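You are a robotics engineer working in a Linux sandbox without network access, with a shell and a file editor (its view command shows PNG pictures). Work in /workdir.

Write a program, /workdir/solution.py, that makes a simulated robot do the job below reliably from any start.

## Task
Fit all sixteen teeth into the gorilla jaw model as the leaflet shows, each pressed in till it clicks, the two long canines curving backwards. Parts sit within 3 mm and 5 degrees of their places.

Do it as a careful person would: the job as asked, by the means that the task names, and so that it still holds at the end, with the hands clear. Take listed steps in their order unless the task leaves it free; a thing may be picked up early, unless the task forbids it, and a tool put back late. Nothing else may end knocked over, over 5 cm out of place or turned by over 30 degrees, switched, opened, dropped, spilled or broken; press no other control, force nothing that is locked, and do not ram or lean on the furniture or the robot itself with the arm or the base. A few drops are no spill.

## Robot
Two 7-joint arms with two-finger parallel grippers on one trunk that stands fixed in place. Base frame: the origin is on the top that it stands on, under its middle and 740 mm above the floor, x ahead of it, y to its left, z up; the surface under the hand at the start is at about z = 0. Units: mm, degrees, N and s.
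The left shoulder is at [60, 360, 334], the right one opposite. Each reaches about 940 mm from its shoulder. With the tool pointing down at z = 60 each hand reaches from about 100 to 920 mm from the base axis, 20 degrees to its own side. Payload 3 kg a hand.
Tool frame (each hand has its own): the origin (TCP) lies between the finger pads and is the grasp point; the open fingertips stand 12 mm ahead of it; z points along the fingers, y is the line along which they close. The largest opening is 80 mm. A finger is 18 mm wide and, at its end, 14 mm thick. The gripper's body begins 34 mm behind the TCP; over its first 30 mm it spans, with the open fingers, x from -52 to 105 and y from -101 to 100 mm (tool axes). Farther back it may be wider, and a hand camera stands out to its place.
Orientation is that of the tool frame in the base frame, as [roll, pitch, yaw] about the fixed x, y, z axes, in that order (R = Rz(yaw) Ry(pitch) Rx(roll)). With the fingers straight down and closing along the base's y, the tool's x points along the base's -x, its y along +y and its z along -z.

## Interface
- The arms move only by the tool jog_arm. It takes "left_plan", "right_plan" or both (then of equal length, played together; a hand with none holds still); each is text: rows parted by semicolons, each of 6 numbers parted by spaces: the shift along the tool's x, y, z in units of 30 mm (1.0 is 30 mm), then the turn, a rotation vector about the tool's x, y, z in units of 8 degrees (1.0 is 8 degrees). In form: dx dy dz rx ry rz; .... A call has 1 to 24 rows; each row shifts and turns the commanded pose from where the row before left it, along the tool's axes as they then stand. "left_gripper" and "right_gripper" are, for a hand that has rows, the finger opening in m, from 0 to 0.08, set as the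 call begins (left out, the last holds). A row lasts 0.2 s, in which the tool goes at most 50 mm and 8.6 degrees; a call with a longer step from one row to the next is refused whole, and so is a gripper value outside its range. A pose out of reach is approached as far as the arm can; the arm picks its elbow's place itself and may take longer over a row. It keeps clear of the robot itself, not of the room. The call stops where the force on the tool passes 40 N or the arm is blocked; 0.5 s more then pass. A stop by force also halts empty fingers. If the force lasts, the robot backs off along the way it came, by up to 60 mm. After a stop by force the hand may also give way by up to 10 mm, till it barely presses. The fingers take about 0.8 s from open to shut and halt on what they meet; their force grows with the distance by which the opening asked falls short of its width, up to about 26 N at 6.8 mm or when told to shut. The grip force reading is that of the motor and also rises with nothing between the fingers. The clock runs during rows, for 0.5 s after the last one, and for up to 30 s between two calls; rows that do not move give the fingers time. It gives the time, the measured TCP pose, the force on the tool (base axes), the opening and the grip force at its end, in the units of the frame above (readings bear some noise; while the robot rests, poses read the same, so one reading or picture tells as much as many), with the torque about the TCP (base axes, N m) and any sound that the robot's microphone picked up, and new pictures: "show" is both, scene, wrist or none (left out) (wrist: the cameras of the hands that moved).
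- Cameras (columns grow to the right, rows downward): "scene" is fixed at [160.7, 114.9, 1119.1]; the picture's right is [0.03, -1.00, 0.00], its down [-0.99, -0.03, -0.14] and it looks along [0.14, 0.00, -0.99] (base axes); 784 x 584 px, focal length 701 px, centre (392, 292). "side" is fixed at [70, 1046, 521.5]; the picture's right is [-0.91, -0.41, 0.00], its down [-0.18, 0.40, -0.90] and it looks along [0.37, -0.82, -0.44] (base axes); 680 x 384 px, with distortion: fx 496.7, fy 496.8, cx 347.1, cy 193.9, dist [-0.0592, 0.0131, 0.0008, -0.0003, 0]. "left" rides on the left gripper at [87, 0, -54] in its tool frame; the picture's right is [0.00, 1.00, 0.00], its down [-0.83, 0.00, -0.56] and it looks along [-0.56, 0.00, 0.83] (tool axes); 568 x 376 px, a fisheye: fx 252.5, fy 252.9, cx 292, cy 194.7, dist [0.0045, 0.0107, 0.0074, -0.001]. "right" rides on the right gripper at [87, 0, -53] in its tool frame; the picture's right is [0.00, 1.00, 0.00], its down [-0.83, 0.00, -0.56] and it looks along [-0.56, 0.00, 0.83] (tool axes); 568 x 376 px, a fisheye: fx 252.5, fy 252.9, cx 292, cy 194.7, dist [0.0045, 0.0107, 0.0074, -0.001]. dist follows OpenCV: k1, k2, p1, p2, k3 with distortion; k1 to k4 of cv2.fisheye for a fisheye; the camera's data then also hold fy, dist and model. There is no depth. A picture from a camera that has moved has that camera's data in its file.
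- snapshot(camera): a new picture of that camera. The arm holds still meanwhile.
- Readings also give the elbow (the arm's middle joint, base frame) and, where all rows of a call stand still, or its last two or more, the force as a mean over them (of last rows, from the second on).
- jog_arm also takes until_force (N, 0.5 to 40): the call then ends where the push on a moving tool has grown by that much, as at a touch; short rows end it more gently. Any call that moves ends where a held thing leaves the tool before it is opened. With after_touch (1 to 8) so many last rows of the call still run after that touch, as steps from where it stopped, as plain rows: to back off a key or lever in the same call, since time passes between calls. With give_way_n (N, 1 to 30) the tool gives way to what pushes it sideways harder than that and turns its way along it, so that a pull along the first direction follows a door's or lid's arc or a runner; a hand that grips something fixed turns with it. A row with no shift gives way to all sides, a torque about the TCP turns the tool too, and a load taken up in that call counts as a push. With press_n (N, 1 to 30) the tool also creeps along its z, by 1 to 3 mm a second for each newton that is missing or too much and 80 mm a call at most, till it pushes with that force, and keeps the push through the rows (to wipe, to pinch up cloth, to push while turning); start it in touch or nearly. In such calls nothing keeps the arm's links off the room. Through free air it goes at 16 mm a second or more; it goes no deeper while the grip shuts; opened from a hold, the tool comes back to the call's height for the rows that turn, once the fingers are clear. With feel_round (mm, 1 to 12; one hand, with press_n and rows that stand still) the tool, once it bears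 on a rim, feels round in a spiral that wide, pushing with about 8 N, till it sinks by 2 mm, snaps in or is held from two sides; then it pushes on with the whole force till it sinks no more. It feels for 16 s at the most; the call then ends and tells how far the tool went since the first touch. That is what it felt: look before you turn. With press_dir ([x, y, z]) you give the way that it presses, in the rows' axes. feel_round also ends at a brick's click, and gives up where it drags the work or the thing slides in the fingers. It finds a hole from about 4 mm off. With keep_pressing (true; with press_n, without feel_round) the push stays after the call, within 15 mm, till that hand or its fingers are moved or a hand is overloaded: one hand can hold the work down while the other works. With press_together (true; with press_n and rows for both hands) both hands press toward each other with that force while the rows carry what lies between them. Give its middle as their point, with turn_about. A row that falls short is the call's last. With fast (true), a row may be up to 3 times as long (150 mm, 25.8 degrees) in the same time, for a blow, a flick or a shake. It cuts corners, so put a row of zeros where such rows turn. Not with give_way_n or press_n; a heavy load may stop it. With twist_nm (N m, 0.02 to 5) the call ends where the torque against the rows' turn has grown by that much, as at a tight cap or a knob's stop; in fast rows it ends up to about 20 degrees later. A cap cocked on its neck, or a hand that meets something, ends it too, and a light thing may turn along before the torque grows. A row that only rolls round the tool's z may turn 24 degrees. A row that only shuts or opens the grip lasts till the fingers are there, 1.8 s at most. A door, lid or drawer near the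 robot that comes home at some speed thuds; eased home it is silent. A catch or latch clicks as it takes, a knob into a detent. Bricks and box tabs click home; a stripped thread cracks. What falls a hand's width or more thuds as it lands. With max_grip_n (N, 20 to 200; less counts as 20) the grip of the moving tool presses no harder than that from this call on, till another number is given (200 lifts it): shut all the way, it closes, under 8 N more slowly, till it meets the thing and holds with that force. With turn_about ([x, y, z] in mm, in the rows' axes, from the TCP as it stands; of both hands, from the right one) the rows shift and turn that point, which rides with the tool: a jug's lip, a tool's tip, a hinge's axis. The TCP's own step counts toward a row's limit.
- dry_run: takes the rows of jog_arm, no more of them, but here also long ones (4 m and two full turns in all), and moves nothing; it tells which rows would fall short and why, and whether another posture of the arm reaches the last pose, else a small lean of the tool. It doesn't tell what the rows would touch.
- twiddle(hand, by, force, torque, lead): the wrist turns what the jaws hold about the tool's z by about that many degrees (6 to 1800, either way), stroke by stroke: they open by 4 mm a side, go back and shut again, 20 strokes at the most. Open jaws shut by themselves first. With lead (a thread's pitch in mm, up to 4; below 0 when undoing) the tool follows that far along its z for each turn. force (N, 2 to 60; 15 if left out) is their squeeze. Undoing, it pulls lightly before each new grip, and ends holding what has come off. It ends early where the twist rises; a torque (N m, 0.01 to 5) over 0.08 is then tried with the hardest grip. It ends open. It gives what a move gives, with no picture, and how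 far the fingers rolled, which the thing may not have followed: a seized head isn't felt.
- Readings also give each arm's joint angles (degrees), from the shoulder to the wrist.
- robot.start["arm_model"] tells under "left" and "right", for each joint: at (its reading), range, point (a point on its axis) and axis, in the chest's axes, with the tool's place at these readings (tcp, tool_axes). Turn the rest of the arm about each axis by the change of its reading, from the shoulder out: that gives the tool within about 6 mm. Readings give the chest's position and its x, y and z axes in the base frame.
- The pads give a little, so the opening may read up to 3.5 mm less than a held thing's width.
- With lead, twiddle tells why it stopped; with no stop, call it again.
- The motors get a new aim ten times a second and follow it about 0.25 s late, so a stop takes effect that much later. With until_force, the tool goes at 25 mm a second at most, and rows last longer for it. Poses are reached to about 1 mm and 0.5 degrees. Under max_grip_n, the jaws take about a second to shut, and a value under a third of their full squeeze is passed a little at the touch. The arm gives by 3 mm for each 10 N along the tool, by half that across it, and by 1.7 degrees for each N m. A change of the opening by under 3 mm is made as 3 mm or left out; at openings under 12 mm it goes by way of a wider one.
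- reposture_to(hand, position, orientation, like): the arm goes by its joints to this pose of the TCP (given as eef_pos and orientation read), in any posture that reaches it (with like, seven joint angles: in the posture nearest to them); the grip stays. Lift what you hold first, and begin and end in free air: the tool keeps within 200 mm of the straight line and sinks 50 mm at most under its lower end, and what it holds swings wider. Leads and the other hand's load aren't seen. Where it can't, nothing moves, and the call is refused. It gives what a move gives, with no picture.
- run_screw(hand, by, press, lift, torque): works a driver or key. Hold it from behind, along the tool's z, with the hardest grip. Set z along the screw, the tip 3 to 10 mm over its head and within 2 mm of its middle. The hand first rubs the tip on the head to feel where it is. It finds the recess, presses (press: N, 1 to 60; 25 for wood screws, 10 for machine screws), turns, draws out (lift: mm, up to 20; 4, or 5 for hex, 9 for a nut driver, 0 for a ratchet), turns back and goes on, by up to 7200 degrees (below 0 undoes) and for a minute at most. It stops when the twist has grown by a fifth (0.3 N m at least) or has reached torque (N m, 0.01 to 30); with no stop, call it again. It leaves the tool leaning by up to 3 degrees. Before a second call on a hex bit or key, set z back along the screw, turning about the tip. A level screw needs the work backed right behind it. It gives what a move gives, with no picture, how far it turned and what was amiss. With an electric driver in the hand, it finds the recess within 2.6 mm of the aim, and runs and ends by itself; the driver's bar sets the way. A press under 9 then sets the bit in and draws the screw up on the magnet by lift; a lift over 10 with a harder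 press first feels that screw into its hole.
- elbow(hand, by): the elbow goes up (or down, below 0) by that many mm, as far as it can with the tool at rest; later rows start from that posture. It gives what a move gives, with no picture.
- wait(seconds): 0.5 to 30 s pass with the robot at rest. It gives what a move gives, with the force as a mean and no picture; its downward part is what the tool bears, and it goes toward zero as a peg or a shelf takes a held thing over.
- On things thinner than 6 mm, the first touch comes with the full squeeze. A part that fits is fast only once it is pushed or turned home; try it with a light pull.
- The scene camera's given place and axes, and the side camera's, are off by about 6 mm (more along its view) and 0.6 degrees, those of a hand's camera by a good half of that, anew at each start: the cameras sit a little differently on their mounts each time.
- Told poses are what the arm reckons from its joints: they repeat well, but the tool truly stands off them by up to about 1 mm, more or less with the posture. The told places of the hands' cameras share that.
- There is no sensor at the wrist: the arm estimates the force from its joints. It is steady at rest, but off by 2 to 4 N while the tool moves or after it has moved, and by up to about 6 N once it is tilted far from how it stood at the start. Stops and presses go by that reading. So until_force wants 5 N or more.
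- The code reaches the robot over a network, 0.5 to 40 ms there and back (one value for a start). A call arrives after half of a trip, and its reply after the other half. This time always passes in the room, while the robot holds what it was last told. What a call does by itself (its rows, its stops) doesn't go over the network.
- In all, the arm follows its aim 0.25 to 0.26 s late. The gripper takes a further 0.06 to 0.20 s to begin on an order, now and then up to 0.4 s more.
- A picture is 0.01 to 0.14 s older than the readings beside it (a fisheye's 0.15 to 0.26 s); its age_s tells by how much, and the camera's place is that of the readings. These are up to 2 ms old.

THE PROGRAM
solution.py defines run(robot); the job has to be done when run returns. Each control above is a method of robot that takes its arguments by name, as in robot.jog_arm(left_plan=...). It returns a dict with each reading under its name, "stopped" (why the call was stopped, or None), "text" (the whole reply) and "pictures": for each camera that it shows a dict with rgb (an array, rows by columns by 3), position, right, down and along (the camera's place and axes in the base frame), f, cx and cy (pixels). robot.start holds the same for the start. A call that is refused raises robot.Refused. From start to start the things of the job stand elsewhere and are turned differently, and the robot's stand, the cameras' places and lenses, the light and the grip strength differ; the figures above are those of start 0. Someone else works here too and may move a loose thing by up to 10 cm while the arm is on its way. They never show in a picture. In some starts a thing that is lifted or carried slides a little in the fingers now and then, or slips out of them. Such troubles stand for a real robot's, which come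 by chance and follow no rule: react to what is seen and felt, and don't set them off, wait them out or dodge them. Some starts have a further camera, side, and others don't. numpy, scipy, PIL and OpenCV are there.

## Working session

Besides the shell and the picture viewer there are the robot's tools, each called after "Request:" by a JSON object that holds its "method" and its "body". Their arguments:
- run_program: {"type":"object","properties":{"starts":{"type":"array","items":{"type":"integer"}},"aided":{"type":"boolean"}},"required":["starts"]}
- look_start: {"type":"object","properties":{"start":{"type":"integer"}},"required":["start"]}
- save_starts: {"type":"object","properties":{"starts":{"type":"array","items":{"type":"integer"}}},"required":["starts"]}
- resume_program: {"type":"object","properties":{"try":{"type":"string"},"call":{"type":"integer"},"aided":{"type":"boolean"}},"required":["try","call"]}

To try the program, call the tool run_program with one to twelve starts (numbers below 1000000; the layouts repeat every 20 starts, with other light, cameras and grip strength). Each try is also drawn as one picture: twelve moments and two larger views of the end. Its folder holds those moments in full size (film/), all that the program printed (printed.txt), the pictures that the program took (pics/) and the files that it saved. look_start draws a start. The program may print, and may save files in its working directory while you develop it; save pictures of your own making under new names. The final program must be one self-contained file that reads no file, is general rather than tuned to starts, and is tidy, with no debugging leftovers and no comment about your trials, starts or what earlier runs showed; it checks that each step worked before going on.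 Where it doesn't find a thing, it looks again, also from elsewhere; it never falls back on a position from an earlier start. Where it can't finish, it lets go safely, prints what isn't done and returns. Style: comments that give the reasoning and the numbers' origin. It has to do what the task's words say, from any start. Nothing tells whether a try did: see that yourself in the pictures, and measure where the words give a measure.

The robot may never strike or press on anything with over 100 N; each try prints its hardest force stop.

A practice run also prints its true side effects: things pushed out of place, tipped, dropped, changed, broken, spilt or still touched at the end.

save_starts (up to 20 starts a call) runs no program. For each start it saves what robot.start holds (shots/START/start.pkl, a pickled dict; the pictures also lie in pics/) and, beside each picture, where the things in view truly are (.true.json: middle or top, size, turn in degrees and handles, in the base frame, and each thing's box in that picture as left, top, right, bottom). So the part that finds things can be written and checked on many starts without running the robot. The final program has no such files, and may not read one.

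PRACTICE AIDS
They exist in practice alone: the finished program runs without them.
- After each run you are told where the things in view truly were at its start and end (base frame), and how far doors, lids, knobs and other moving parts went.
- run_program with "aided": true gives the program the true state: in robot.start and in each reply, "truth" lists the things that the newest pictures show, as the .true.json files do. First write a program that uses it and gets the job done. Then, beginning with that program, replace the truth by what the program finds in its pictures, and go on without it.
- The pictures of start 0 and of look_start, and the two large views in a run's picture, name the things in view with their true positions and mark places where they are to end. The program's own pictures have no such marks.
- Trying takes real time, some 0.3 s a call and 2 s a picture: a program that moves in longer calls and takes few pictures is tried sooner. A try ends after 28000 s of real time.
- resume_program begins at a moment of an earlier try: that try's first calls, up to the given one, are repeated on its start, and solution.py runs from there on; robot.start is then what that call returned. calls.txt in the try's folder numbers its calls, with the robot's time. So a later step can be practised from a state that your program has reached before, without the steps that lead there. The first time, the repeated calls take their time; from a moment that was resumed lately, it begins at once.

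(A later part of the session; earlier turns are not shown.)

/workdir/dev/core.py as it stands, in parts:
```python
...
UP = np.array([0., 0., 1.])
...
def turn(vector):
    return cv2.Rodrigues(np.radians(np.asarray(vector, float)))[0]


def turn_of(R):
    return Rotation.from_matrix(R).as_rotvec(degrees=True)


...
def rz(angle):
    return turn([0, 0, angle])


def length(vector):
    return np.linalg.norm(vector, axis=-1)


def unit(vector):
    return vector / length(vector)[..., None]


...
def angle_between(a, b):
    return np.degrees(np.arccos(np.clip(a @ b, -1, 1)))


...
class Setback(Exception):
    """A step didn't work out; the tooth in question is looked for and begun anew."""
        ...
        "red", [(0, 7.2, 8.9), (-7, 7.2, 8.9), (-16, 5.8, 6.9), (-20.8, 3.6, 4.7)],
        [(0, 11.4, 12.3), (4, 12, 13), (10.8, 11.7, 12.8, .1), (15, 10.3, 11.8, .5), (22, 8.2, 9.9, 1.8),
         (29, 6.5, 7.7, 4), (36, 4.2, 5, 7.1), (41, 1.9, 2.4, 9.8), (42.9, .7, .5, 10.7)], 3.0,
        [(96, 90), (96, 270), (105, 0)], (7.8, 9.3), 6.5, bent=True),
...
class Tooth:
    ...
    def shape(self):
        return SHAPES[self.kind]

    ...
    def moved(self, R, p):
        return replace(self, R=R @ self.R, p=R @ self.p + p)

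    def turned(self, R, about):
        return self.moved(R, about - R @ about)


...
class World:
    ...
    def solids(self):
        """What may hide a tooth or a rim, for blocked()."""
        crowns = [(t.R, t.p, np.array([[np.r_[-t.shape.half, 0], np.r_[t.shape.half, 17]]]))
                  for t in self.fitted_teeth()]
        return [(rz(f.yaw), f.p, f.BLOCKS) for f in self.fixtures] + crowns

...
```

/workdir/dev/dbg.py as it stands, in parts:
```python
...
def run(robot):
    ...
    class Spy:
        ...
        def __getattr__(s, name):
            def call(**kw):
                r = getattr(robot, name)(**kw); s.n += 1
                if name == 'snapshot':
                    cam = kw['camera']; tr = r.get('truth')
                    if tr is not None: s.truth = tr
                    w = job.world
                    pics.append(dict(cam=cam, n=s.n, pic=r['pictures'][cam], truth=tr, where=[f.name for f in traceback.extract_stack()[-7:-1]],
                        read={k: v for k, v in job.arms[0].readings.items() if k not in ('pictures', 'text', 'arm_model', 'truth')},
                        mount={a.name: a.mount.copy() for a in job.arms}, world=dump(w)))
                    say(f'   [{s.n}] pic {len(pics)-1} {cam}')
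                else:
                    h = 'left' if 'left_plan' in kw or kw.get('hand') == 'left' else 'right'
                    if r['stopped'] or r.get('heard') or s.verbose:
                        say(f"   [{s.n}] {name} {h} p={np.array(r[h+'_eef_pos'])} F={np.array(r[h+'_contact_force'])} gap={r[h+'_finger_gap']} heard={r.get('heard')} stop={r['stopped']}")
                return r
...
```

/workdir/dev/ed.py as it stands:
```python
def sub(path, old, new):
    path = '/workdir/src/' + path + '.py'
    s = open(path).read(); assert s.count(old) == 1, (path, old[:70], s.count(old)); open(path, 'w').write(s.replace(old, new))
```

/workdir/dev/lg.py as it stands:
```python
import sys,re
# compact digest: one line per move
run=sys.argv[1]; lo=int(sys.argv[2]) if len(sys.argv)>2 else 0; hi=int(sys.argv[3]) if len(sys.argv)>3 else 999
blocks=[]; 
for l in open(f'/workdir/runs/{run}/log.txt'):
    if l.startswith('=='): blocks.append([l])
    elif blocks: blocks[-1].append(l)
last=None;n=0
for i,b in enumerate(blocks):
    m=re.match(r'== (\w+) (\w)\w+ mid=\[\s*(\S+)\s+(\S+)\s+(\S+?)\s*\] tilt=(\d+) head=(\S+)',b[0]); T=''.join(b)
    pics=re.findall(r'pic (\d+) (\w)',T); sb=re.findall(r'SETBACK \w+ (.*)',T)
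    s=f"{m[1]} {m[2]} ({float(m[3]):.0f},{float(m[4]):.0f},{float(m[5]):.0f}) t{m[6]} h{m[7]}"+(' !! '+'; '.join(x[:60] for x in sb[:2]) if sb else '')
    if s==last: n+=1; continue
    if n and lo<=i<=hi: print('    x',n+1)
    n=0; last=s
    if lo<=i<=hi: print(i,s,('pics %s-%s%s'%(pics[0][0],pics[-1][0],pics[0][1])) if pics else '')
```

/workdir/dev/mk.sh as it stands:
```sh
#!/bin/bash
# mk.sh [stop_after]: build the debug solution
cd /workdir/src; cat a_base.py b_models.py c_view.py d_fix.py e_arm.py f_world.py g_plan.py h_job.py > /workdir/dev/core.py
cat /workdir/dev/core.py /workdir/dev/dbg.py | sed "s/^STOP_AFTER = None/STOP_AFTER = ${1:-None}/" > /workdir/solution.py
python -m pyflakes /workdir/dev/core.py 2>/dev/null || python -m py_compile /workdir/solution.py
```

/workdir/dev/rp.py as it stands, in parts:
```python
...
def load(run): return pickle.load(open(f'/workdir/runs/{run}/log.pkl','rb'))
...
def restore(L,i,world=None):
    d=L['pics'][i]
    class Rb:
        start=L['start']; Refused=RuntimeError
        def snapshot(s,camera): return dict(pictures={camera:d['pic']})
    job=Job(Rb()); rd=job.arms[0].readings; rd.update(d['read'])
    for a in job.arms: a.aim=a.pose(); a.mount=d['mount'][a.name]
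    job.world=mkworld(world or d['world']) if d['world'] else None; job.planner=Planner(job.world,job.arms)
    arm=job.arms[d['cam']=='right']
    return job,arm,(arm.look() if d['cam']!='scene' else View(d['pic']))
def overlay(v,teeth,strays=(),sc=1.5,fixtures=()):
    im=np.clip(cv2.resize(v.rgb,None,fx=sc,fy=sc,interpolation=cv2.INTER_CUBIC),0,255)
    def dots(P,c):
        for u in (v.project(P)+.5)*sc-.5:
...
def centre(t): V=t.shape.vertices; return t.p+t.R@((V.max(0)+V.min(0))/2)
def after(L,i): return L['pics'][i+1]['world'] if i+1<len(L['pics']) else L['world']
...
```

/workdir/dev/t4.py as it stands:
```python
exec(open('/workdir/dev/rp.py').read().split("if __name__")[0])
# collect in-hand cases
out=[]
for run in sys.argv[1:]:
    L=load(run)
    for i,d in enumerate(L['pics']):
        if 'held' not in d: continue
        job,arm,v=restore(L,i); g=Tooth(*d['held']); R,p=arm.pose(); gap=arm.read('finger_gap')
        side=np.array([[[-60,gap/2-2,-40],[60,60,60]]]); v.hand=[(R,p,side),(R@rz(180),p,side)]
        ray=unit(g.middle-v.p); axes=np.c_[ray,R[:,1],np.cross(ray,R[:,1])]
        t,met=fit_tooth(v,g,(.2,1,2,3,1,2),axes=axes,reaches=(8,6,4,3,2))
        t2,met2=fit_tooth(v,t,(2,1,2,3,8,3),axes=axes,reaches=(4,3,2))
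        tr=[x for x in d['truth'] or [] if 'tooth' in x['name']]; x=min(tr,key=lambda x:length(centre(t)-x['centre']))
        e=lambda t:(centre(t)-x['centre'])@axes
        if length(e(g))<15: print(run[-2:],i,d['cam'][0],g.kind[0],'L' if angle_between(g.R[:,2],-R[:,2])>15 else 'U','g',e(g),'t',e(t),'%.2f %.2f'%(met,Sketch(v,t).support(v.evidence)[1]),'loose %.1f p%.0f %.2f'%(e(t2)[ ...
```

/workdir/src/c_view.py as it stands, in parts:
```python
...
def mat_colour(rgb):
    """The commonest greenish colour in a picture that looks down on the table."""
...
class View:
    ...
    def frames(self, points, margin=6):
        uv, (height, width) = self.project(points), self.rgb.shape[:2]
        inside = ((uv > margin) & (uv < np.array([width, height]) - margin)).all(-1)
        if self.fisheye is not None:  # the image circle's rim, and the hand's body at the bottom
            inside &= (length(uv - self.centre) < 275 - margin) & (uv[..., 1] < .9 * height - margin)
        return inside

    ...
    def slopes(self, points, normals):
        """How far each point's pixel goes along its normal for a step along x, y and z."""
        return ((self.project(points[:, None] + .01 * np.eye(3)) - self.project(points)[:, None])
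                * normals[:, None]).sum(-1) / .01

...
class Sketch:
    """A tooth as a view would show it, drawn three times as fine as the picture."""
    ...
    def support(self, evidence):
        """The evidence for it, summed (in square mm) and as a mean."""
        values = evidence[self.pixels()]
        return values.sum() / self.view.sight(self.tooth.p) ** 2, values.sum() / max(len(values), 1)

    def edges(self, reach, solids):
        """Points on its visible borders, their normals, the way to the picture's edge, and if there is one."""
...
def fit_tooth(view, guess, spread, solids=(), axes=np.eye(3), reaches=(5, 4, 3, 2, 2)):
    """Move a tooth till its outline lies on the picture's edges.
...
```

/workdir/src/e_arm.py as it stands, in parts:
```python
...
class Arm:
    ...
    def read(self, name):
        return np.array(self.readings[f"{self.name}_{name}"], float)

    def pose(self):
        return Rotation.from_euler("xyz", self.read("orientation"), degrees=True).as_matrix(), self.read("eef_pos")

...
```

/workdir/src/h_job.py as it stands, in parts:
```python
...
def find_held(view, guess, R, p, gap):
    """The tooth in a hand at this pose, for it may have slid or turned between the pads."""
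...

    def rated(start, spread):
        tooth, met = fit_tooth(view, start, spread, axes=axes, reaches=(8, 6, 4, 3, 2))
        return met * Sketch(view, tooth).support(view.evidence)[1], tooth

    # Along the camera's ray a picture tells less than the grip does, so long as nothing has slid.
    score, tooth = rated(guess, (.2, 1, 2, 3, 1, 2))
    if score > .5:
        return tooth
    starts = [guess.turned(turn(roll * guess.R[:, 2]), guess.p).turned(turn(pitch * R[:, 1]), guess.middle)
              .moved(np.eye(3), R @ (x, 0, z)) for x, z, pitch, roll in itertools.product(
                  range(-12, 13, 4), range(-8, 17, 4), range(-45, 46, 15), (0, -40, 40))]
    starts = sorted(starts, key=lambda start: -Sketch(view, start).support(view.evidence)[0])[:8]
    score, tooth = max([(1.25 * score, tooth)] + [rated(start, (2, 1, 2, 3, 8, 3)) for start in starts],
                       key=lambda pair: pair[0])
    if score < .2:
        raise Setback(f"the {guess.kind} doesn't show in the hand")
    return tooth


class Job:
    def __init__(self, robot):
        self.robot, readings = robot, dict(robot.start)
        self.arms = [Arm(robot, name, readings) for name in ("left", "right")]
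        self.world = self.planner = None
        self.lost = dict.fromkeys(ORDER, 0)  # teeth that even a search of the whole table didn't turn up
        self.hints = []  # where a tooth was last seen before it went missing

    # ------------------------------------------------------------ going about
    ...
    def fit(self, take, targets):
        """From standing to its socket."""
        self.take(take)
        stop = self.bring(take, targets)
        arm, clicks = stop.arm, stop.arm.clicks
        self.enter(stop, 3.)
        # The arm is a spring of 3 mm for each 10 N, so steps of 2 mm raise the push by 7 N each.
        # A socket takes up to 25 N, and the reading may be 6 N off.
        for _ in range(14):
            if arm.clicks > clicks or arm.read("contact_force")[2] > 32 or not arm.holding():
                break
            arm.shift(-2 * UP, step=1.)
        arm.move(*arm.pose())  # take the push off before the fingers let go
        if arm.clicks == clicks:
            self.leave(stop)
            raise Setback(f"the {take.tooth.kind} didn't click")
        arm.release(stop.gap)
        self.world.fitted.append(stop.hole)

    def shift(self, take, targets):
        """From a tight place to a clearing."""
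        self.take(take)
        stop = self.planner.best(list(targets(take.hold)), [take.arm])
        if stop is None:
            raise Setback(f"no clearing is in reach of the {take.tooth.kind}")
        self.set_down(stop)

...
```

```bash
cd /workdir && python - <<'E'
s=open('dev/dbg.py').read()
s=s.replace("read={k: v for k, v in job.arms[0].readings.items() if k not in ('pictures', 'text', 'arm_model', 'truth')},","read={k: v for k, v in {**job.arms[0].readings, **r}.items() if k not in ('pictures', 'text', 'arm_model', 'truth')}, eye={a.name: a.eye for a in job.arms}, mat={a.name: a.mat for a in job.arms},")
open('dev/dbg.py','w').write(s)
s=open('dev/rp.py').read()
s=s.replace("start=L['start']; Refused","start=dict(L['start'],pictures={c:dict(position=np.zeros(3)) for c in ('left','right')}); Refused")
s=s.replace("    for a in job.arms: a.aim=a.pose(); a.mount=d['mount'][a.name]\n","""    for a in job.arms:
        a.aim=a.pose(); a.mount=d['mount'][a.name]; own=[e for e in L['pics'] if e['cam']==a.name][:8]
        if 'eye' in d: a.eye=d['eye'][a.name]; a.mat=d['mat'][a.name]
        else:
            a.eye=np.mean([(e['pic']['position']-np.array(e['read'][a.name+'_eef_pos']))@Rotation.from_euler('xyz',e['read'][a.name+'_orientation'],degrees=True).as_matrix() for e in own],0)
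            a.mat=mat_colour(own[0]['pic']['rgb'].astype(np.float32))
""")
open('dev/rp.py','w').write(s)
E
python dev/t4.py 015_start0 015_start1
```

```text
t0 18 l m L g [-0.9 -0.3 -0.8] t [-0.8  0.4 -0.2] 0.93 0.94 loose -0.5 p-1 0.92 tilt 0/0
t0 20 r m U g [-0.4 -0.3 -1.1] t [-0.5 -0.7 -0.8] 0.82 0.88 loose -0.6 p1 0.82 tilt 0/0
t0 22 l m L g [-0.8 -0.5 -0.3] t [-0.7  0.1  0.3] 0.94 0.94 loose 0.3 p3 0.92 tilt 0/1
t0 24 r m U g [-1.4 -0.4 -0.8] t [-1.3 -0.6 -0.6] 0.92 0.85 loose -0.1 p1 0.89 tilt 0/0
t0 26 r m L g [-0.2 -0.7 -0.6] t [-0.2 -0.8 -0.6] 0.92 1.04 loose 0.0 p4 0.92 tilt 0/0
t0 28 r m U g [-0.1 -1.2 -0.3] t [-0.2 -1.3 -1. ] 0.79 0.91 loose -0.7 p1 0.84 tilt 0/1
t0 31 l m L g [-0.5 -0.5 -0.3] t [-0.6  0.  -0.1] 0.93 1.02 loose -1.1 p0 0.96 tilt 0/1
t0 33 r m U g [-0.  -0.9  0.4] t [-0.1 -1.   0. ] 0.88 0.89 loose 0.0 p1 0.88 tilt 0/1
t0 36 l m L g [-1.4 -0.6 -1.3] t [-1.3  0.  -0.8] 0.93 0.94 loose -0.6 p-1 0.93 tilt 0/0
t0 38 r m U g [ 0.2 -0.5 -0.2] t [ 0.1 -0.7 -0.8] 0.82 0.91 loose 0.2 p1 0.79 tilt 0/1
t0 45 l m L g [ 0.  -1.   0.8] t [-0.  -0.5  0.1] 0.95 0.94 loose 0.1 p1 0.96 tilt 0/1
t0 47 r m U g [-0.6 -0.4 -0.2] t [-0.6 -0.6 -0.7] 0.80 0.88 loose -0.2 p1 0.80 tilt 0/0
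t0 50 l p L g [-1.   0.1 -1.7] t [-0.9  0.8 -0.2] 0.95 0.88 loose 0.3 p2 0.98 tilt 0/1
t0 52 r p U g [-0.3 -0.5  1. ] t [-0.3 -0.7 -0.8] 0.91 0.93 loose 0.4 p1 0.94 tilt 0/1
t0 54 l p L g [ 0.6 -0.1  0.8] t [0.5 0.6 0.1] 0.91 0.95 loose 0.4 p0 0.91 tilt 7/5
t0 56 r p U g [ 2.  -0.6 -0.3] t [ 1.9 -1.  -1.2] 0.93 0.95 loose 1.4 p1 0.92 tilt 0/2
t0 58 l p L g [-0.  -0.1  0. ] t [ 0.1  0.7 -0.2] 0.91 0.94 loose 1.0 p-2 0.94 tilt 13/12
t0 60 r p U g [ 1.  -0.6  0. ] t [ 0.9 -1.  -0.7] 0.96 0.94 loose 0.9 p1 0.97 tilt 0/1
t0 66 l p L g [-0.8 -0.9 -0.3] t [-0.8 -0.2  0.2] 0.89 0.87 loose -0.4 p4 0.91 tilt 0/2
t0 68 r p U g [-0.3 -0.6 -0.7] t [-0.2 -1.  -0.6] 0.88 0.88 loose 1.3 p1 0.97 tilt 0/0
t0 72 l i L g [ 0.2 -0.6 -0.8] t [ 0.2  0.1 -0.7] 0.97 0.77 loose 0.3 p2 0.99 tilt 7/8
t0 74 r i U g [ 1.1 -0.2 -0. ] t [ 1.  -0.5 -0.1] 0.94 0.71 loose 0.8 p1 0.95 tilt 0/1
t0 84 l i L g [-0.2 -0.1 -0.8] t [-0.2  0.   0. ] 0.97 0.62 loose 0.7 p-0 0.97 tilt 6/7
t0 86 r i U g [ 0.4 -0.2 -0.2] t [ 0.4 -0.4 -0.4] 0.98 0.65 loose 0.9 p-0 0.98 tilt 0/1
t0 91 r i L g [ 0.1 -0.1  0.9] t [ 0.1 -1.  -0.5] 0.96 0.73 loose 0.0 p-0 0.95 tilt 13/13
t0 93 r i U g [-0.7 -0.3 -0.3] t [-0.6 -0.4 -0.1] 0.95 0.62 loose 0.2 p-0 0.97 tilt 0/1
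t0 96 l c L g [-1.3 -0.6  0. ] t [-1.3 -0.4  0.2] 0.88 0.91 loose -0.5 p-1 0.84 tilt 7/7
t0 98 r c U g [-3.1 -1.1  1.3] t [-3.1 -1.1 -0.1] 0.83 0.94 loose -5.1 p1 0.83 tilt 0/1
t0 101 r c L g [-0.2 -0.5 -0.7] t [-0.2 -0.9 -0.3] 0.82 0.96 loose 0.0 p-0 0.82 tilt 7/7
t0 103 r c U g [-3.8 -1.3  0.9] t [-3.8 -1.2  0.2] 0.83 0.93 loose -5.1 p0 0.84 tilt 0/1
t0 105 r c U g [-3.1 -0.7  1.5] t [-3.2 -0.6  0.1] 0.76 0.94 loose -4.7 p1 0.85 tilt 0/2
t0 107 r c U g [-3.2 -0.5  0.9] t [-3.2 -0.5  0. ] 0.77 0.93 loose -4.5 p1 0.87 tilt 0/2
t0 109 r c U g [-3.9 -1.1  1.3] t [-3.9 -1.1  0.2] 0.82 0.93 loose -5.4 p1 0.87 tilt 0/2
t1 18 r m L g [-0.4  0.5  1.5] t [-0.4 -0.1  0.6] 0.91 0.98 loose -1.2 p-1 0.93 tilt 0/0
t1 20 r m U g [-1.4 -0.4 -0.1] t [-1.4 -1.1  0.7] 0.74 0.62 loose 0.2 p1 0.76 tilt 0/0
t1 24 r m L g [-0.4 -0.1 -1. ] t [-0.2 -0.5  0.2] 0.85 0.99 loose 0.4 p-1 0.87 tilt 7/7
t1 26 l m U g [0.1 0.2 0.4] t [0.1 0.5 0.3] 0.84 0.74 loose 0.8 p-0 0.83 tilt 0/1
t1 28 r m L g [-0.4  0.1 -0.8] t [-0.2 -0.4  0.4] 0.93 1.00 loose 0.2 p-1 0.96 tilt 0/1
t1 30 l m U g [-0.3  0.  -0.1] t [-0.3  0.5  0.5] 0.84 0.77 loose 0.1 p1 0.85 tilt 0/1
t1 33 l m L g [-1.   0.1 -2.9] t [-0.8  0.7 -0.7] 0.90 0.92 loose -0.0 p-0 0.91 tilt 0/1
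t1 35 l m U g [-2.3  1.  -1.3] t [-2.2  0.9  0.1] 0.52 0.74 loose -0.0 p2 0.84 tilt 0/2
t1 83 r p L g [ 0.5 -0.4 -1. ] t [ 0.5 -0.9  0.1] 1.00 0.84 loose 0.8 p-1 1.00 tilt 13/13
t1 85 r p U g [0.  0.  0.5] t [ 0.1 -0.8  0.6] 0.96 0.85 loose 0.8 p1 0.96 tilt 0/1
t1 88 r p L g [-1.5 -0.1 -0.6] t [-1.5 -0.6  0.5] 0.89 0.94 loose -0.9 p2 0.91 tilt 0/1
t1 90 l p U g [0.1 1.  0.4] t [ 0.1  1.3 -0.2] 0.91 0.79 loose 0.6 p0 0.93 tilt 0/1
t1 93 r p L g [0.1 0.4 0.8] t [ 0.2 -0.2 -0. ] 0.86 1.00 loose 1.1 p-0 0.87 tilt 0/0
t1 95 r p U g [ 0.1 -0.4  0.7] t [ 0.1 -1.1 -0. ] 0.97 0.72 loose 1.3 p1 0.96 tilt 0/1
t1 98 r p L g [0.7 0.6 0.2] t [0.8 0.  0.4] 0.88 1.00 loose 1.6 p1 0.87 tilt 0/0
t1 100 l p U g [ 0.8 -0.   0.5] t [ 0.7  0.2 -0.2] 0.88 0.83 loose 0.7 p0 0.90 tilt 0/0
t1 103 r i L g [ 0.4 -0.2  1.2] t [ 0.5 -0.9  0.4] 0.84 0.67 loose 0.5 p-8 0.95 tilt 14/13
t1 105 r i U g [-0.6 -0.2 -0.1] t [-0.5 -0.8 -0.4] 0.98 0.64 loose 0.9 p-1 1.00 tilt 0/0
t1 107 r i L g [0.5 0.9 0.8] t [ 0.6 -0.2 -0.5] 0.93 0.69 loose 0.8 p-1 0.96 tilt 13/13
t1 109 r i U g [-1.7  0.3  2. ] t [-1.6 -0.4  0.2] 0.93 0.64 loose 0.1 p-1 0.98 tilt 0/1
t1 110 r i U g [-1.2  0.6 -0.2] t [-1.1  0.   0.5] 0.98 0.81 loose 0.0 p-0 0.96 tilt 0/0
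t1 111 r i U g [-0.9  0.8  0.5] t [-0.8 -0.5 -0.2] 1.00 0.66 loose 0.8 p0 0.98 tilt 0/1
t1 112 r i U g [-0.6 -0.2 -0.5] t [-0.5 -0.8  0.6] 0.98 0.81 loose 0.5 p0 0.98 tilt 0/1
t1 114 r i U g [-0.8 -0.2 -1.3] t [-0.7 -0.8  0. ] 1.00 0.68 loose 0.4 p-1 0.98 tilt 0/1
t1 116 l i L g [-0.5 -0.7 -1.8] t [-0.5 -0.4 -0.8] 0.91 0.46 loose 0.7 p-1 0.97 tilt 14/13
t1 118 r i U g [ 0.   0.  -1.1] t [ 0.1 -0.6 -0.1] 1.00 0.72 loose 1.0 p-1 0.98 tilt 0/0
t1 133 r c L g [-0.6  0.3 -0.3] t [-0.6 -0.4  0.5] 0.93 0.85 loose 0.3 p-2 0.97 tilt 7/8
t1 135 r c L g [-0.6  0.5 -0.4] t [-0.6 -0.2  0.6] 0.92 0.87 loose 0.5 p-2 0.97 tilt 7/7
t1 137 r c L g [-0.8  0.6 -0.5] t [-0.8 -0.3  0.1] 0.80 0.86 loose 0.1 p0 0.81 tilt 7/7
t1 139 l c U g [-0.4 -0.2 -1.4] t [-0.5 -0.2 -0.6] 0.72 0.85 loose -4.9 p-2 0.97 tilt 0/0
t1 142 r c L g [-0.9  0.5 -1. ] t [-0.9 -0.1  0.7] 0.90 0.87 loose -0.3 p-2 0.95 tilt 6/7
t1 147 l c L g [ 0.  -0.4 -1.9] t [-0.1 -0.3 -1.2] 0.86 0.76 loose -0.8 p-8 0.91 tilt 14/5
t1 149 r c U g [-3.4  0.1  1.3] t [-3.5 -0.4  1.5] 0.91 0.86 loose -4.8 p0 0.92 tilt 0/2
t1 151 r c U g [-6.4  0.3  3. ] t [-6.4 -0.5  1. ] 0.69 0.79 loose -4.4 p-1 0.76 tilt 0/1
```

```bash
cd /workdir && cat dev/t3.py; python - <<'E'
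exec(open('/workdir/dev/rp.py').read().split("if __name__")[0])
L=load('015_start0')
for i in (96,97,98,102,103):
    d=L['pics'][i]; print(i,d['where'][-3:],[ (x['name'],x['centre'],x.get('size'),x['tilt']) for x in d['truth'] if 'canine' in x['name']])
    if 'held' in d: print('   guess',centre(Tooth(*d['held'])))
    else: print('   ',[(centre(Tooth(*t)),Tooth(*t).p) for t in after(L,i)['teeth'] if t[0]=='canine'])
E
python dev/t3.py 015_start0:98,103,96 015_start1:139,149,151
```

```text
exec(open('/workdir/dev/rp.py').read().split("if __name__")[0])
def crop(v,teeth,sc=4,box=(235,215,350,335)):
    im=np.clip(cv2.resize(v.rgb[box[1]:box[3],box[0]:box[2]],None,fx=sc,fy=sc,interpolation=cv2.INTER_CUBIC)*1.25,0,255)
    for t,c in zip(teeth,((255,0,255),(0,255,255))):
        for u in (v.project(Sketch(v,t).edges(2,[])[0])-box[:2]+.5)*sc-.5: cv2.circle(im,(int(round(u[0])),int(round(u[1]))),1,c,-1)
    return im
if __name__=='__main__':
    ims=[]
    for a in sys.argv[1:]:
        run,idx=a.split(':'); L=load(run)
        for i in map(int,idx.split(',')):
            job,arm,v=restore(L,i); g=Tooth(*L['pics'][i]['held']); R,p=arm.pose()
            try: t=find_held(v,g,R,p,arm.read('finger_gap'))
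            except Setback: t=g; print('none')
            print(i,g.kind,(t.middle-g.middle)@R, turn_of(t.R@g.R.T)@R, Sketch(v,t).support(v.evidence)[1]); ims.append(crop(v,[g,t]))
    geo.save('v/o.png',geo.tile(ims,3))
96 ['bring', 'hover', 'look'] [('canine tooth', [424.0, -93.0, 84.0], [24.0, 26.0, 64.0], 7), ('canine tooth', [455.0, 91.0, 11.0], [24.0, 26.0, 64.0], 96)]
   guess [425.2 -92.2  83.8]
97 ['approach', 'hover', 'look'] [('canine tooth', [427.0, -94.0, 39.0], [24.0, 26.0, 64.0], 0), ('canine tooth', [455.0, 91.0, 11.0], [24.0, 26.0, 64.0], 96)]
    [(array([454.7,  90.9,  11.5]), array([463.9,  84.9,  12.6]))]
98 ['bring', 'hover', 'look'] [('canine tooth', [350.0, 101.0, 106.0], [24.0, 26.0, 64.0], 1), ('canine tooth', [455.0, 91.0, 11.0], [24.0, 26.0, 64.0], 96)]
   guess [351.4 102.3 109. ]
102 ['approach', 'hover', 'look'] [('canine tooth', [352.0, 103.0, 63.0], [24.0, 26.0, 64.0], 0), ('canine tooth', [426.0, -93.0, 39.0], [24.0, 26.0, 64.0], 0)]
    []
103 ['bring', 'hover', 'look'] [('canine tooth', [352.0, 103.0, 63.0], [24.0, 26.0, 64.0], 0), ('canine tooth', [333.0, 199.0, 106.0], [24.0, 26.0, 64.0], 1)]
   guess [335.2 200.6 109.1]
98 canine [ 1.  -0.1  1.1] [0.9 0.9 0.5] 0.9426167
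103 canine [ 0.5 -0.   0.6] [ 0.7  0.4 -0.2] 0.9301399
96 canine [-0.1  0.3 -0.1] [-0.8 -0.4  0.9] 0.90825427
139 canine [-0.4  0.  -0.7] [-0.8 -0.1 -0.4] 0.8507307
149 canine [-0.1 -0.5 -0.2] [0.  0.4 0.4] 0.8576805
151 canine [ 1.1 -0.8  1.7] [ 1.  -0.6 -0.2] 0.78877366
```

View /workdir/v/o.png

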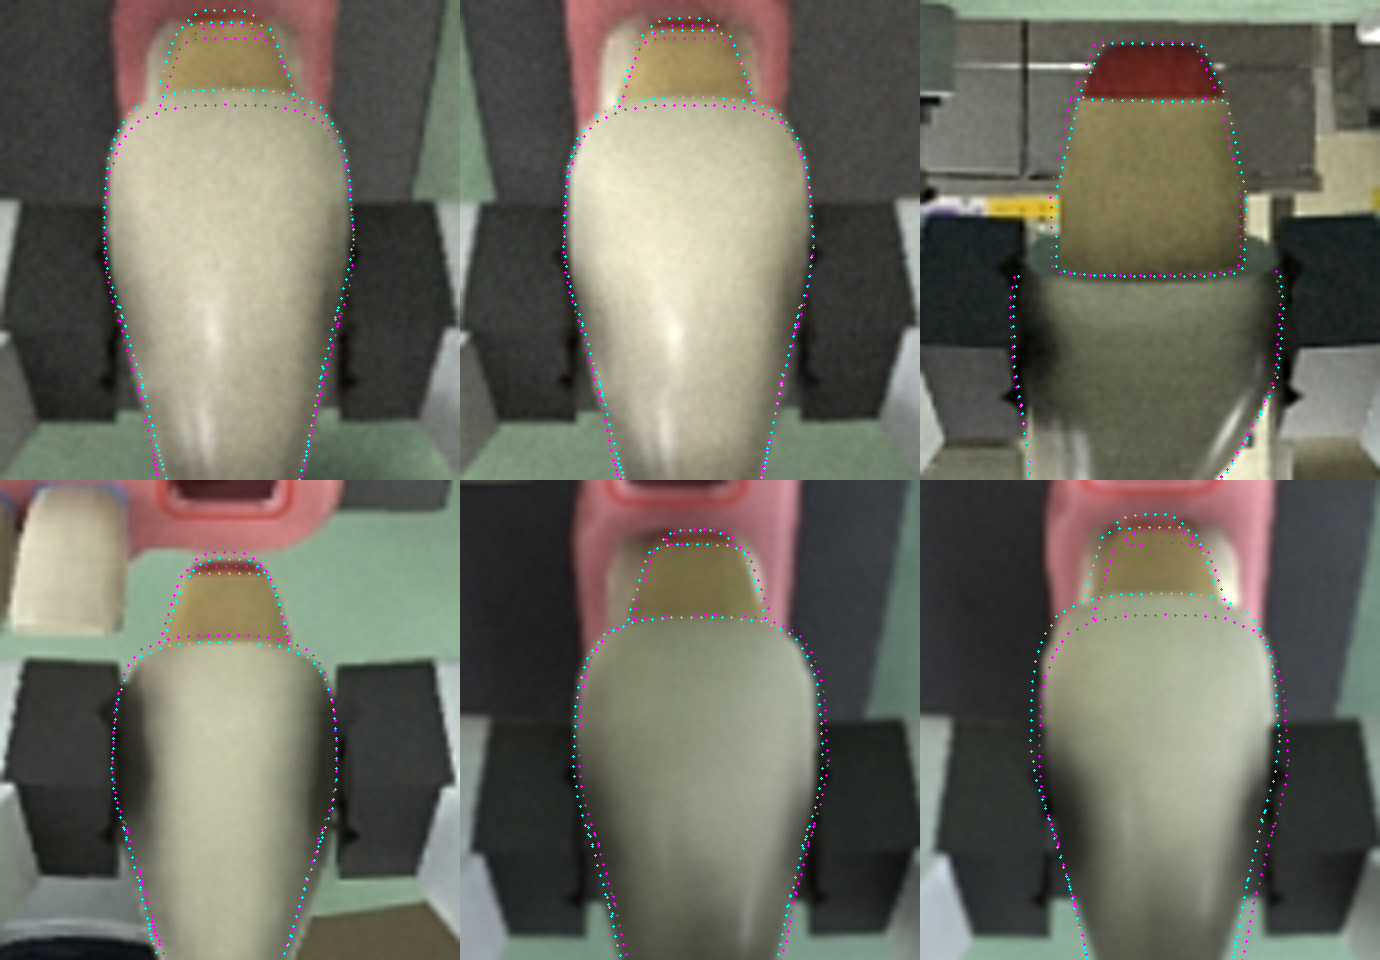

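```bash
cd /workdir && cat > dev/t6.py <<'E'
exec(open('/workdir/dev/rp.py').read().split("if __name__")[0])
np.set_printoptions(precision=2)
kind=sys.argv[1]; rows=[]
for run in sys.argv[2:]:
    L=load(run)
    for i,d in enumerate(L['pics']):
        if d['cam']=='scene' or not d['truth']: continue
        if 'held' in d:
            if d['held'][0]!=kind: continue
            ts=[Tooth(*d['held'])]
        else:
            ts=[Tooth(*t) for t in after(L,i)['teeth'] if t[0]==kind and t[4]>1.3 and length(t[2]-d['pic']['position'])<170]
        if not ts: continue
        job,arm,v=restore(L,i); R,p=arm.pose(); gap=arm.read('finger_gap')
        if 'held' in d:
            side=np.array([[[-60,gap/2-2,-40],[60,60,60]]]); v.hand=[(R,p,side),(R@rz(180),p,side)]
        for g in ts:
            if not v.frames(g.p,20): continue
            x=min([x for x in d['truth'] if 'tooth' in x['name']],key=lambda x:length(centre(g)-x['centre']))
            if length(centre(g)-x['centre'])>9: continue
            ray=unit(g.middle-v.p); g=g.moved(np.eye(3),ray*((x['centre']-centre(g))@ray))
            a=unit(np.cross(ray,R[:,0])); axes=np.c_[ray,a,np.cross(ray,a)]
            t,met=fit_tooth(v,g,(.01,2,2,3,3,3),axes=axes,reaches=(8,6,4,3,2),solids=job.world.solids())
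            if met<.6: continue
            P,N,off,ok=Sketch(v,t).edges(3,v.hand+job.world.solids()); loc=(P-t.p)@t.R
            s=v.slopes(P,N); dirn=unit(s)@t.R
            rows+= [(l[2],*n,o/length(sl)) for l,n,o,k,sl in zip(loc,dirn,off,ok,s) if k]
A=np.array(rows); print(len(A))
for lo,hi in zip(np.arange(-22,44,4),np.arange(-18,48,4)):
    m=(A[:,0]>=lo)&(A[:,0]<hi); out=f'z {lo}..{hi}: '
    for name,sel in (('x',abs(A[:,1])>.8),('+y',A[:,2]>.7),('-y',A[:,2]<-.7),('z',abs(A[:,3])>.8)):
        b=A[m&sel,4]; out+=f' {name} {np.median(b):5.2f}({len(b):4d})' if len(b)>8 else f' {name}     -      '
    if m.any(): print(out)
E
for k in canine molar premolar incisor; do echo $k; python dev/t6.py $k 015_start0 015_start1; done
```

```text
canine
1546
z -22..-18:  x     -       +y -0.04(  26) -y -0.09(  38) z -0.06(  86)
z -18..-14:  x -0.00(  28) +y -0.01(  37) -y -0.00(  69) z -0.06( 127)
z -14..-10:  x  0.09(  29) +y  0.05(  32) -y  0.01(  36) z     -      
z -10..-6:  x  0.19(  32) +y  0.04(  37) -y  0.00(  31) z     -      
z -6..-2:  x     -       +y -0.02(  30) -y  0.08(  29) z     -      
z -2..2:  x     -       +y  0.01(  22) -y  0.04(  51) z  0.08( 161)
z 2..6:  x     -       +y     -       -y  0.12(  10) z     -      
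z 6..10:  x     -       +y     -       -y  0.04(   9) z     -      
z 10..14:  x     -       +y -0.12(   9) -y  0.12(  16) z     -      
z 14..18:  x  0.31(  10) +y  0.05(  11) -y -0.03(  33) z     -      
z 18..22:  x  0.77(  40) +y     -       -y -0.01(  29) z     -      
z 22..26:  x  0.63(  54) +y  0.08(   9) -y -0.11(  15) z     -      
z 26..30:  x  0.42(  57) +y  0.08(  10) -y  0.08(  14) z     -      
z 30..34:  x  0.37(  17) +y     -       -y     -       z     -      
z 34..38:  x     -       +y -0.04(  11) -y     -       z     -      
z 38..42:  x     -       +y  0.08(   9) -y     -       z     -      
z 42..46:  x     -       +y     -       -y     -       z     -      
molar
2439
z -18..-14:  x  0.01(  27) +y  0.03(  55) -y -0.10(  34) z  0.09( 128)
z -14..-10:  x -0.04(  47) +y -0.12(  74) -y  0.07(  42) z -0.02( 187)
z -10..-6:  x -0.00( 111) +y -0.05(  39) -y -0.04(  29) z     -      
z -6..-2:  x -0.01(  45) +y -0.06(  31) -y -0.09(  29) z     -      
z -2..2:  x -0.02(  14) +y  0.06(  23) -y -0.08(  17) z  0.02( 316)
z 2..6:  x -0.03(  16) +y  0.12(  15) -y     -       z     -      
z 6..10:  x  0.07(   9) +y  0.18(  11) -y     -       z     -      
z 10..14:  x  0.03(  22) +y  0.06(  16) -y  0.17(  18) z  0.08(  92)
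z 14..18:  x     -       +y     -       -y     -       z  0.05( 360)
premolar
2229
z -18..-14:  x  0.02(  64) +y -0.13(  42) -y -0.18(  24) z -0.05(  64)
z -14..-10:  x -0.01( 117) +y  0.02(  54) -y  0.07(  21) z -0.04( 107)
z -10..-6:  x -0.07( 157) +y     -       -y     -       z     -      
z -6..-2:  x -0.09(  75) +y     -       -y     -       z     -      
z -2..2:  x -0.09(  62) +y -0.09(  12) -y     -       z  0.07( 153)
z 2..6:  x -0.05(  89) +y     -       -y     -       z     -      
z 6..10:  x -0.09(  58) +y     -       -y     -       z     -      
z 10..14:  x -0.08( 109) +y     -       -y     -       z -0.49( 153)
z 14..18:  x  0.11(  37) +y     -       -y     -       z     -      
z 18..22:  x     -       +y     -       -y     -       z -0.02( 109)
incisor
1394
z -18..-14:  x -0.06(  27) +y -0.01(  41) -y  0.03(  36) z -0.11(  51)
z -14..-10:  x -0.04(  33) +y -0.02(  38) -y  0.01(  38) z -0.08(  71)
z -10..-6:  x -0.00(  32) +y  0.05(  47) -y  0.08(  33) z     -      
z -6..-2:  x -0.01(  28) +y  0.06(  36) -y  0.06(  19) z     -      
z -2..2:  x -0.06(  18) +y  0.06(  19) -y  0.05(   9) z  0.02(  92)
z 2..6:  x     -       +y -0.12(  11) -y  0.12(  14) z     -      
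z 6..10:  x     -       +y -0.04(  12) -y  0.00(  14) z     -      
z 10..14:  x     -       +y -0.09(  29) -y -0.07(  20) z     -      
z 14..18:  x     -       +y -0.10(  62) -y -0.12(  60) z     -      
z 18..22:  x     -       +y -0.02(  67) -y -0.04(  64) z     -      
z 22..26:  x     -       +y -0.05(  12) -y -0.06(  13) z -0.07(  71)
```

```bash
cd /workdir && cat > /tmp/e2.py <<'E'
import sys; sys.path.insert(0,'/workdir/dev')
from ed import sub
sub('b_models','''(15, 10.3, 11.8, .5), (22, 8.2, 9.9, 1.8),
         (29, 6.5, 7.7, 4), (36, 4.2, 5, 7.1),''','''(15, 10.8, 11.8, .5), (22, 8.9, 9.9, 1.8),
         (29, 6.9, 7.7, 4), (36, 4.5, 5, 7.1),''')
s=open('/workdir/src/h_job.py').read()
a=s.index('    def rated(start, spread):'); b=s.index('class Job:')
s=s[:a]+'''    def rated(start, spread):
        tooth, met = fit_tooth(view, start, spread, axes=axes, reaches=(8, 6, 4, 3, 2))
        total, mean = Sketch(view, tooth).support(view.evidence)
        slid = np.hypot(length(tooth.middle - guess.middle) / 30, length(turn_of(tooth.R @ guess.R.T)) / 60)
        return total * met * np.exp(-slid ** 2) * (mean > .2), met, tooth

    # A picture tells little of depth and pitch, so the grip is believed as long as the outline agrees with it.
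    score, met, tooth = rated(guess, (.6, 1, 2, 3, 1, 2))
    if met > .75 and score > 0 and length(tooth.middle - guess.middle) < 2.5:
        return tooth
    starts = [guess.turned(turn(roll * guess.R[:, 2]), guess.p).turned(turn(pitch * R[:, 1]), guess.middle)
              .moved(np.eye(3), R @ (x, 0, z)) for x, z, pitch, roll in itertools.product(
                  range(-12, 13, 4), range(-8, 13, 4), range(-45, 46, 15), (0, -40, 40))]
    starts = [guess, tooth] + sorted(starts, key=lambda start: -Sketch(view, start).support(view.evidence)[0])[:8]
    score, met, tooth = max([(1.1 * score, met, tooth)] + [rated(start, (3, 1, 3, 3, 8, 3)) for start in starts],
                            key=lambda option: option[0])
    if score <= 0 or met < .45:
        raise Setback(f"the {guess.kind} doesn't show in the hand")
    return tooth


'''+s[b:]
open('/workdir/src/h_job.py','w').write(s)
sub('h_job','''            arm.shift(-2 * UP, step=1.)
''','''            if arm.shift(-2 * UP, step=1.)["stopped"]:
                break
''')
E
python /tmp/e2.py && dev/mk.sh && cat > dev/t7.py <<'E'
exec(open('/workdir/dev/rp.py').read().split("if __name__")[0])
rng=np.random.default_rng(1); res={}
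for run in sys.argv[1:]:
    L=load(run)
    for i,d in enumerate(L['pics']):
        if 'held' not in d: continue
        job,arm,v=restore(L,i); g=Tooth(*d['held']); R,p=arm.pose(); gap=arm.read('finger_gap')
        x=min([x for x in d['truth'] if 'tooth' in x['name']],key=lambda x:length(centre(g)-x['centre']))
        if length(centre(g)-x['centre'])>9: continue
        t0=find_held(v,g,R,p,gap); tip=lambda t:t.p-t.shape.depth*t.R[:,2]
        key=g.kind[0]+('L' if angle_between(g.R[:,2],-R[:,2])>15 else 'U')
        res.setdefault('0'+key,[]).append(np.r_[abs(centre(t0)-x['centre'])@[1,0,0],length((centre(t0)-x['centre'])[:2]),abs(t0.tilt-x['tilt'])])
        if i%2: continue
        for size,ang in ((3,5),(7,15)):
            a=rng.uniform(0,6.28); g2=t0.turned(turn(rng.uniform(-ang,ang)*R[:,1]),t0.middle).moved(np.eye(3),size*(R@(np.cos(a),0,np.sin(a))))
            try: t=find_held(v,g2,R,p,gap); e=np.r_[0,length((tip(t)-tip(t0))[:2]),length(turn_of(t.R@t0.R.T))]
            except Setback: e=np.r_[0,99,99]
            res.setdefault(str(size)+key,[]).append(e)
for k in sorted(res):
    A=np.array(res[k]); print(k,len(A),'xy',np.sort(A[:,1])[::-1][:7],'ang',np.sort(A[:,2])[::-1][:7])
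E
time python dev/t7.py 015_start0 015_start1
```

```text
0cL 7 xy [1.  0.9 0.6 0.6 0.5 0.4 0.2] ang [8.1 1.7 1.2 1.1 0.1 0.1 0.1]
0cU 8 xy [2.9 2.9 2.5 2.4 2.3 1.7 1.3] ang [1.3 1.1 1.1 0.7 0.6 0.4 0.2]
0iL 6 xy [1.1 1.  0.6 0.4 0.2 0.1] ang [1.4 1.1 0.7 0.5 0.4 0.1]
0iU 10 xy [0.9 0.9 0.9 0.9 0.8 0.7 0.7] ang [0.9 0.8 0.7 0.7 0.6 0.6 0.5]
0mL 10 xy [1.2 1.  0.9 0.8 0.8 0.8 0.5] ang [1.  0.9 0.9 0.6 0.6 0.6 0.5]
0mU 10 xy [2.1 1.5 1.2 1.2 1.1 1.  1. ] ang [0.9 0.9 0.8 0.6 0.6 0.5 0.4]
0pL 8 xy [1.3 1.1 1.1 0.9 0.8 0.7 0.7] ang [2.1 1.1 0.6 0.5 0.4 0.3 0.1]
0pU 8 xy [1.3 1.2 1.2 1.1 1.  0.9 0.9] ang [0.7 0.6 0.6 0.6 0.5 0.3 0. ]
3cL 2 xy [2.  0.7] ang [2.6 1.8]
3cU 1 xy [0.6] ang [1.7]
3iL 3 xy [2.3 2.  1.2] ang [2.6 2.2 0.5]
3iU 6 xy [2.2 1.9 1.5 1.4 0.9 0.8] ang [2.7 2.5 2.1 1.5 1.5 0.8]
3mL 7 xy [2.  1.3 1.1 0.4 0.4 0.2 0.1] ang [3.  2.3 1.4 0.7 0.6 0.5 0.3]
3mU 7 xy [3.2 1.2 1.1 0.9 0.8 0.8 0.2] ang [6.9 2.9 1.5 1.  1.  0.7 0.4]
3pL 6 xy [2.9 1.3 0.9 0.6 0.4 0.3] ang [3.5 3.  2.7 2.2 2.1 0.5]
3pU 6 xy [1.8 1.6 1.6 1.4 0.7 0.1] ang [1.8 1.7 0.8 0.6 0.5 0.3]
7cL 2 xy [1. 1.] ang [8.3 1.9]
7cU 1 xy [0.1] ang [0.5]
7iL 3 xy [5.3 2.3 0.2] ang [6.2 3.3 2.2]
7iU 6 xy [1.3 1.2 1.  0.3 0.2 0.2] ang [1.  1.  0.9 0.8 0.4 0.4]
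7mL 7 xy [6.4 3.2 0.8 0.7 0.4 0.2 0.1] ang [32.7  6.7  4.1  1.4  0.7  0.5  0.5]
7mU 7 xy [0.9 0.6 0.5 0.5 0.5 0.3 0.1] ang [1.1 1.1 1.1 0.7 0.7 0.6 0.4]
7pL 6 xy [1.3 1.  1.  0.9 0.7 0.6] ang [4.9 3.7 0.8 0.6 0.4 0.3]
7pU 6 xy [0.9 0.9 0.7 0.6 0.5 0.1] ang [1.4 1.4 1.1 1.1 0.9 0.7]
real	0m38.127s
user	0m37.671s
sys	0m0.256s
```

```bash
cd /workdir && python dev/lg.py 015_start1 | cut -c1-170; python dev/lg.py 015_start0 | grep '!!' | cut -c1-170
```

```text
0 stand_up m (439,-455,14) t65 h-120 pics 17-18r
1 fit m (368,120,34) t0 h0 !! the molar didn't click pics 19-21r
2 fit m (356,-20,58) t0 h0 !! from close by, there is no room to take the molar pics 22-22l
3 stand_up m (303,316,15) t70 h10 pics 23-24r
4 fit m (370,119,34) t0 h0 pics 25-26l
5 stand_up m (347,-450,14) t65 h18 pics 27-28r
6 fit m (428,-330,34) t0 h0 pics 29-30l
7 stand_up m (297,-262,14) t65 h-117 !! the left arm didn't get to its aim 
    x 4
11 shift m (303,108,15) t69 h152 pics 31-31r
12 stand_up m (230,150,15) t69 h-118 pics 32-33l
13 fit m (431,-329,34) t0 h0 pics 34-35l
14 shift m (361,-20,64) t70 h-11 !! the molar isn't where it was pics 36-37r
15 shift m (480,164,14) t70 h-135 pics 38-38l
16 shift m (359,-21,64) t72 h-11 !! the molar isn't where it was pics 39-40r
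17 shift m (560,330,14) t70 h-135 pics 41-41l
18 shift m (360,-20,64) t72 h-11 !! the molar isn't where it was pics 42-43r
19 shift m (560,330,14) t70 h-135 pics 44-44l
20 shift m (360,-22,64) t72 h-11 !! the molar isn't where it was pics 45-46r
21 shift m (560,330,14) t70 h-135 pics 47-47l
22 shift m (297,-262,14) t65 h-117 pics 48-48l
23 shift m (360,-22,64) t72 h-11 !! the molar isn't where it was pics 49-50r
24 shift m (560,330,14) t70 h-135 pics 51-51l
25 shift m (229,-272,13) t65 h-115 pics 52-52l
26 shift m (360,-22,64) t72 h-11 !! the molar isn't where it was pics 53-54r
27 shift m (560,330,14) t70 h-135 pics 55-55l
28 shift m (230,-272,13) t65 h-113 pics 56-56l
29 shift m (360,-20,64) t72 h-11 !! the molar isn't where it was pics 57-58r
30 shift m (560,330,14) t70 h-135 !! the left arm didn't get to its aim pics 59-60l
31 shift m (548,102,15) t68 h10 !! from close by, there is no room to take the molar pics 61-61l
32 shift m (548,101,13) t68 h12 pics 62-62l
33 shift m (560,330,13) t68 h12 pics 63-63l
    x 5
38 shift m (230,-273,13) t66 h-111 pics 68-68l
39 shift m (360,-20,64) t72 h-11 !! the molar isn't where it was pics 69-70r
40 shift m (560,330,13) t68 h12 pics 71-71l
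41 shift m (229,-272,13) t65 h-108 pics 72-72l
42 shift m (360,-22,64) t72 h-11 !! the molar isn't where it was pics 73-74r
43 shift m (560,330,13) t68 h12 !! the left arm didn't get to its aim; no move pics 75-81l
44 stand_up p (488,45,10) t78 h71 pics 82-83r
45 fit p (430,267,35) t0 h0 pics 84-85r
46 stand_up p (414,336,10) t78 h165 !! the right arm didn't get to its aim pics 86-86r
47 stand_up p (414,336,11) t78 h165 pics 87-88r
48 fit p (422,166,35) t0 h0 pics 89-90l
49 shift p (475,-309,10) t77 h-179 pics 91-91r
50 stand_up p (470,-540,10) t77 h-59 pics 92-93r
51 fit p (422,167,34) t0 h0 pics 94-95r
52 shift p (326,-378,11) t78 h-170 pics 96-96r
53 stand_up p (350,-540,11) t78 h-20 pics 97-98r
54 fit p (422,164,34) t0 h0 pics 99-101l
55 stand_up i (473,-186,8) t93 h-60 pics 102-103r
56 fit i (420,115,34) t0 h0 pics 104-105r
57 stand_up i (325,348,8) t93 h-98 pics 106-107r
58 fit i (418,115,34) t0 h0 !! the aim for the incisor doesn't settle pics 108-112r
59 fit i (420,114,34) t1 h-26 pics 113-114r
60 stand_up i (530,-298,8) t85 h163 pics 115-116l
61 fit i (426,214,35) t0 h0 pics 117-118r
62 stand_up i (323,-340,8) t85 h-148 !! the incisor doesn't show in the hand pics 119-120r
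63 stand_up i (324,-340,7) t86 h-148 !! from close by, there is no room to take the incisor pics 121-121r
64 shift i (325,-341,7) t87 h-148 pics 122-122r
65 stand_up i (440,-510,7) t87 h-88 !! the incisor doesn't show in the hand pics 123-124r
66 stand_up i (440,-509,8) t86 h-88 !! the incisor doesn't show in the hand pics 125-126r
67 stand_up i (440,-509,8) t86 h-88 pics 127-128r
68 fit i (426,215,34) t0 h0 pics 129-131r
69 stand_up c (562,-464,12) t95 h-170 !! the canine doesn't show in the hand pics 132-133r
70 stand_up c (563,-465,12) t96 h-171 !! the canine doesn't show in the hand pics 134-135r
71 stand_up c (563,-467,12) t96 h-172 pics 136-137r
72 fit c (420,-281,35) t0 h0 pics 138-139l
73 shift c (510,-12,11) t96 h90 pics 140-140r
74 stand_up c (500,30,11) t96 h90 !! the canine doesn't show in the hand pics 141-142r
75 stand_up c (501,29,12) t96 h90 !! the right arm didn't get to its aim pics 143-144r
76 shift c (574,40,13) t102 h23 pics 145-145l
77 stand_up c (560,330,13) t102 h83 pics 146-147l
78 fit c (371,169,35) t0 h0 !! the canine can't be brought anywhere as it is held pics 148-149r
79 fit c (371,166,37) t2 h-115 pics 150-152r
12 shift m (320,335,13) t72 h-115 !! from close by, there is no room to take the molar pics 39-39r
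13 shift m (320,336,14) t74 h-112 !! from close by, there is no room to take the molar pics 40-40r
23 drag p (475,387,11) t79 h-86 !! the left arm didn't get to its aim pics 61-64l
32 shift i (467,366,8) t89 h178 !! the incisor isn't where it was pics 81-81l
37 stand_up i (500,210,8) t85 h179 !! the incisor isn't where it was pics 88-88r
45 fit c (424,-96,35) t0 h0 !! the canine can't be brought anywhere as it is held pics 102-103r
46 fit c (425,-94,37) t1 h-91 !! the canine can't be brought anywhere as it is held pics 104-105r
47 fit c (424,-94,37) t2 h-87 !! the canine can't be brought anywhere as it is held pics 106-107r
```

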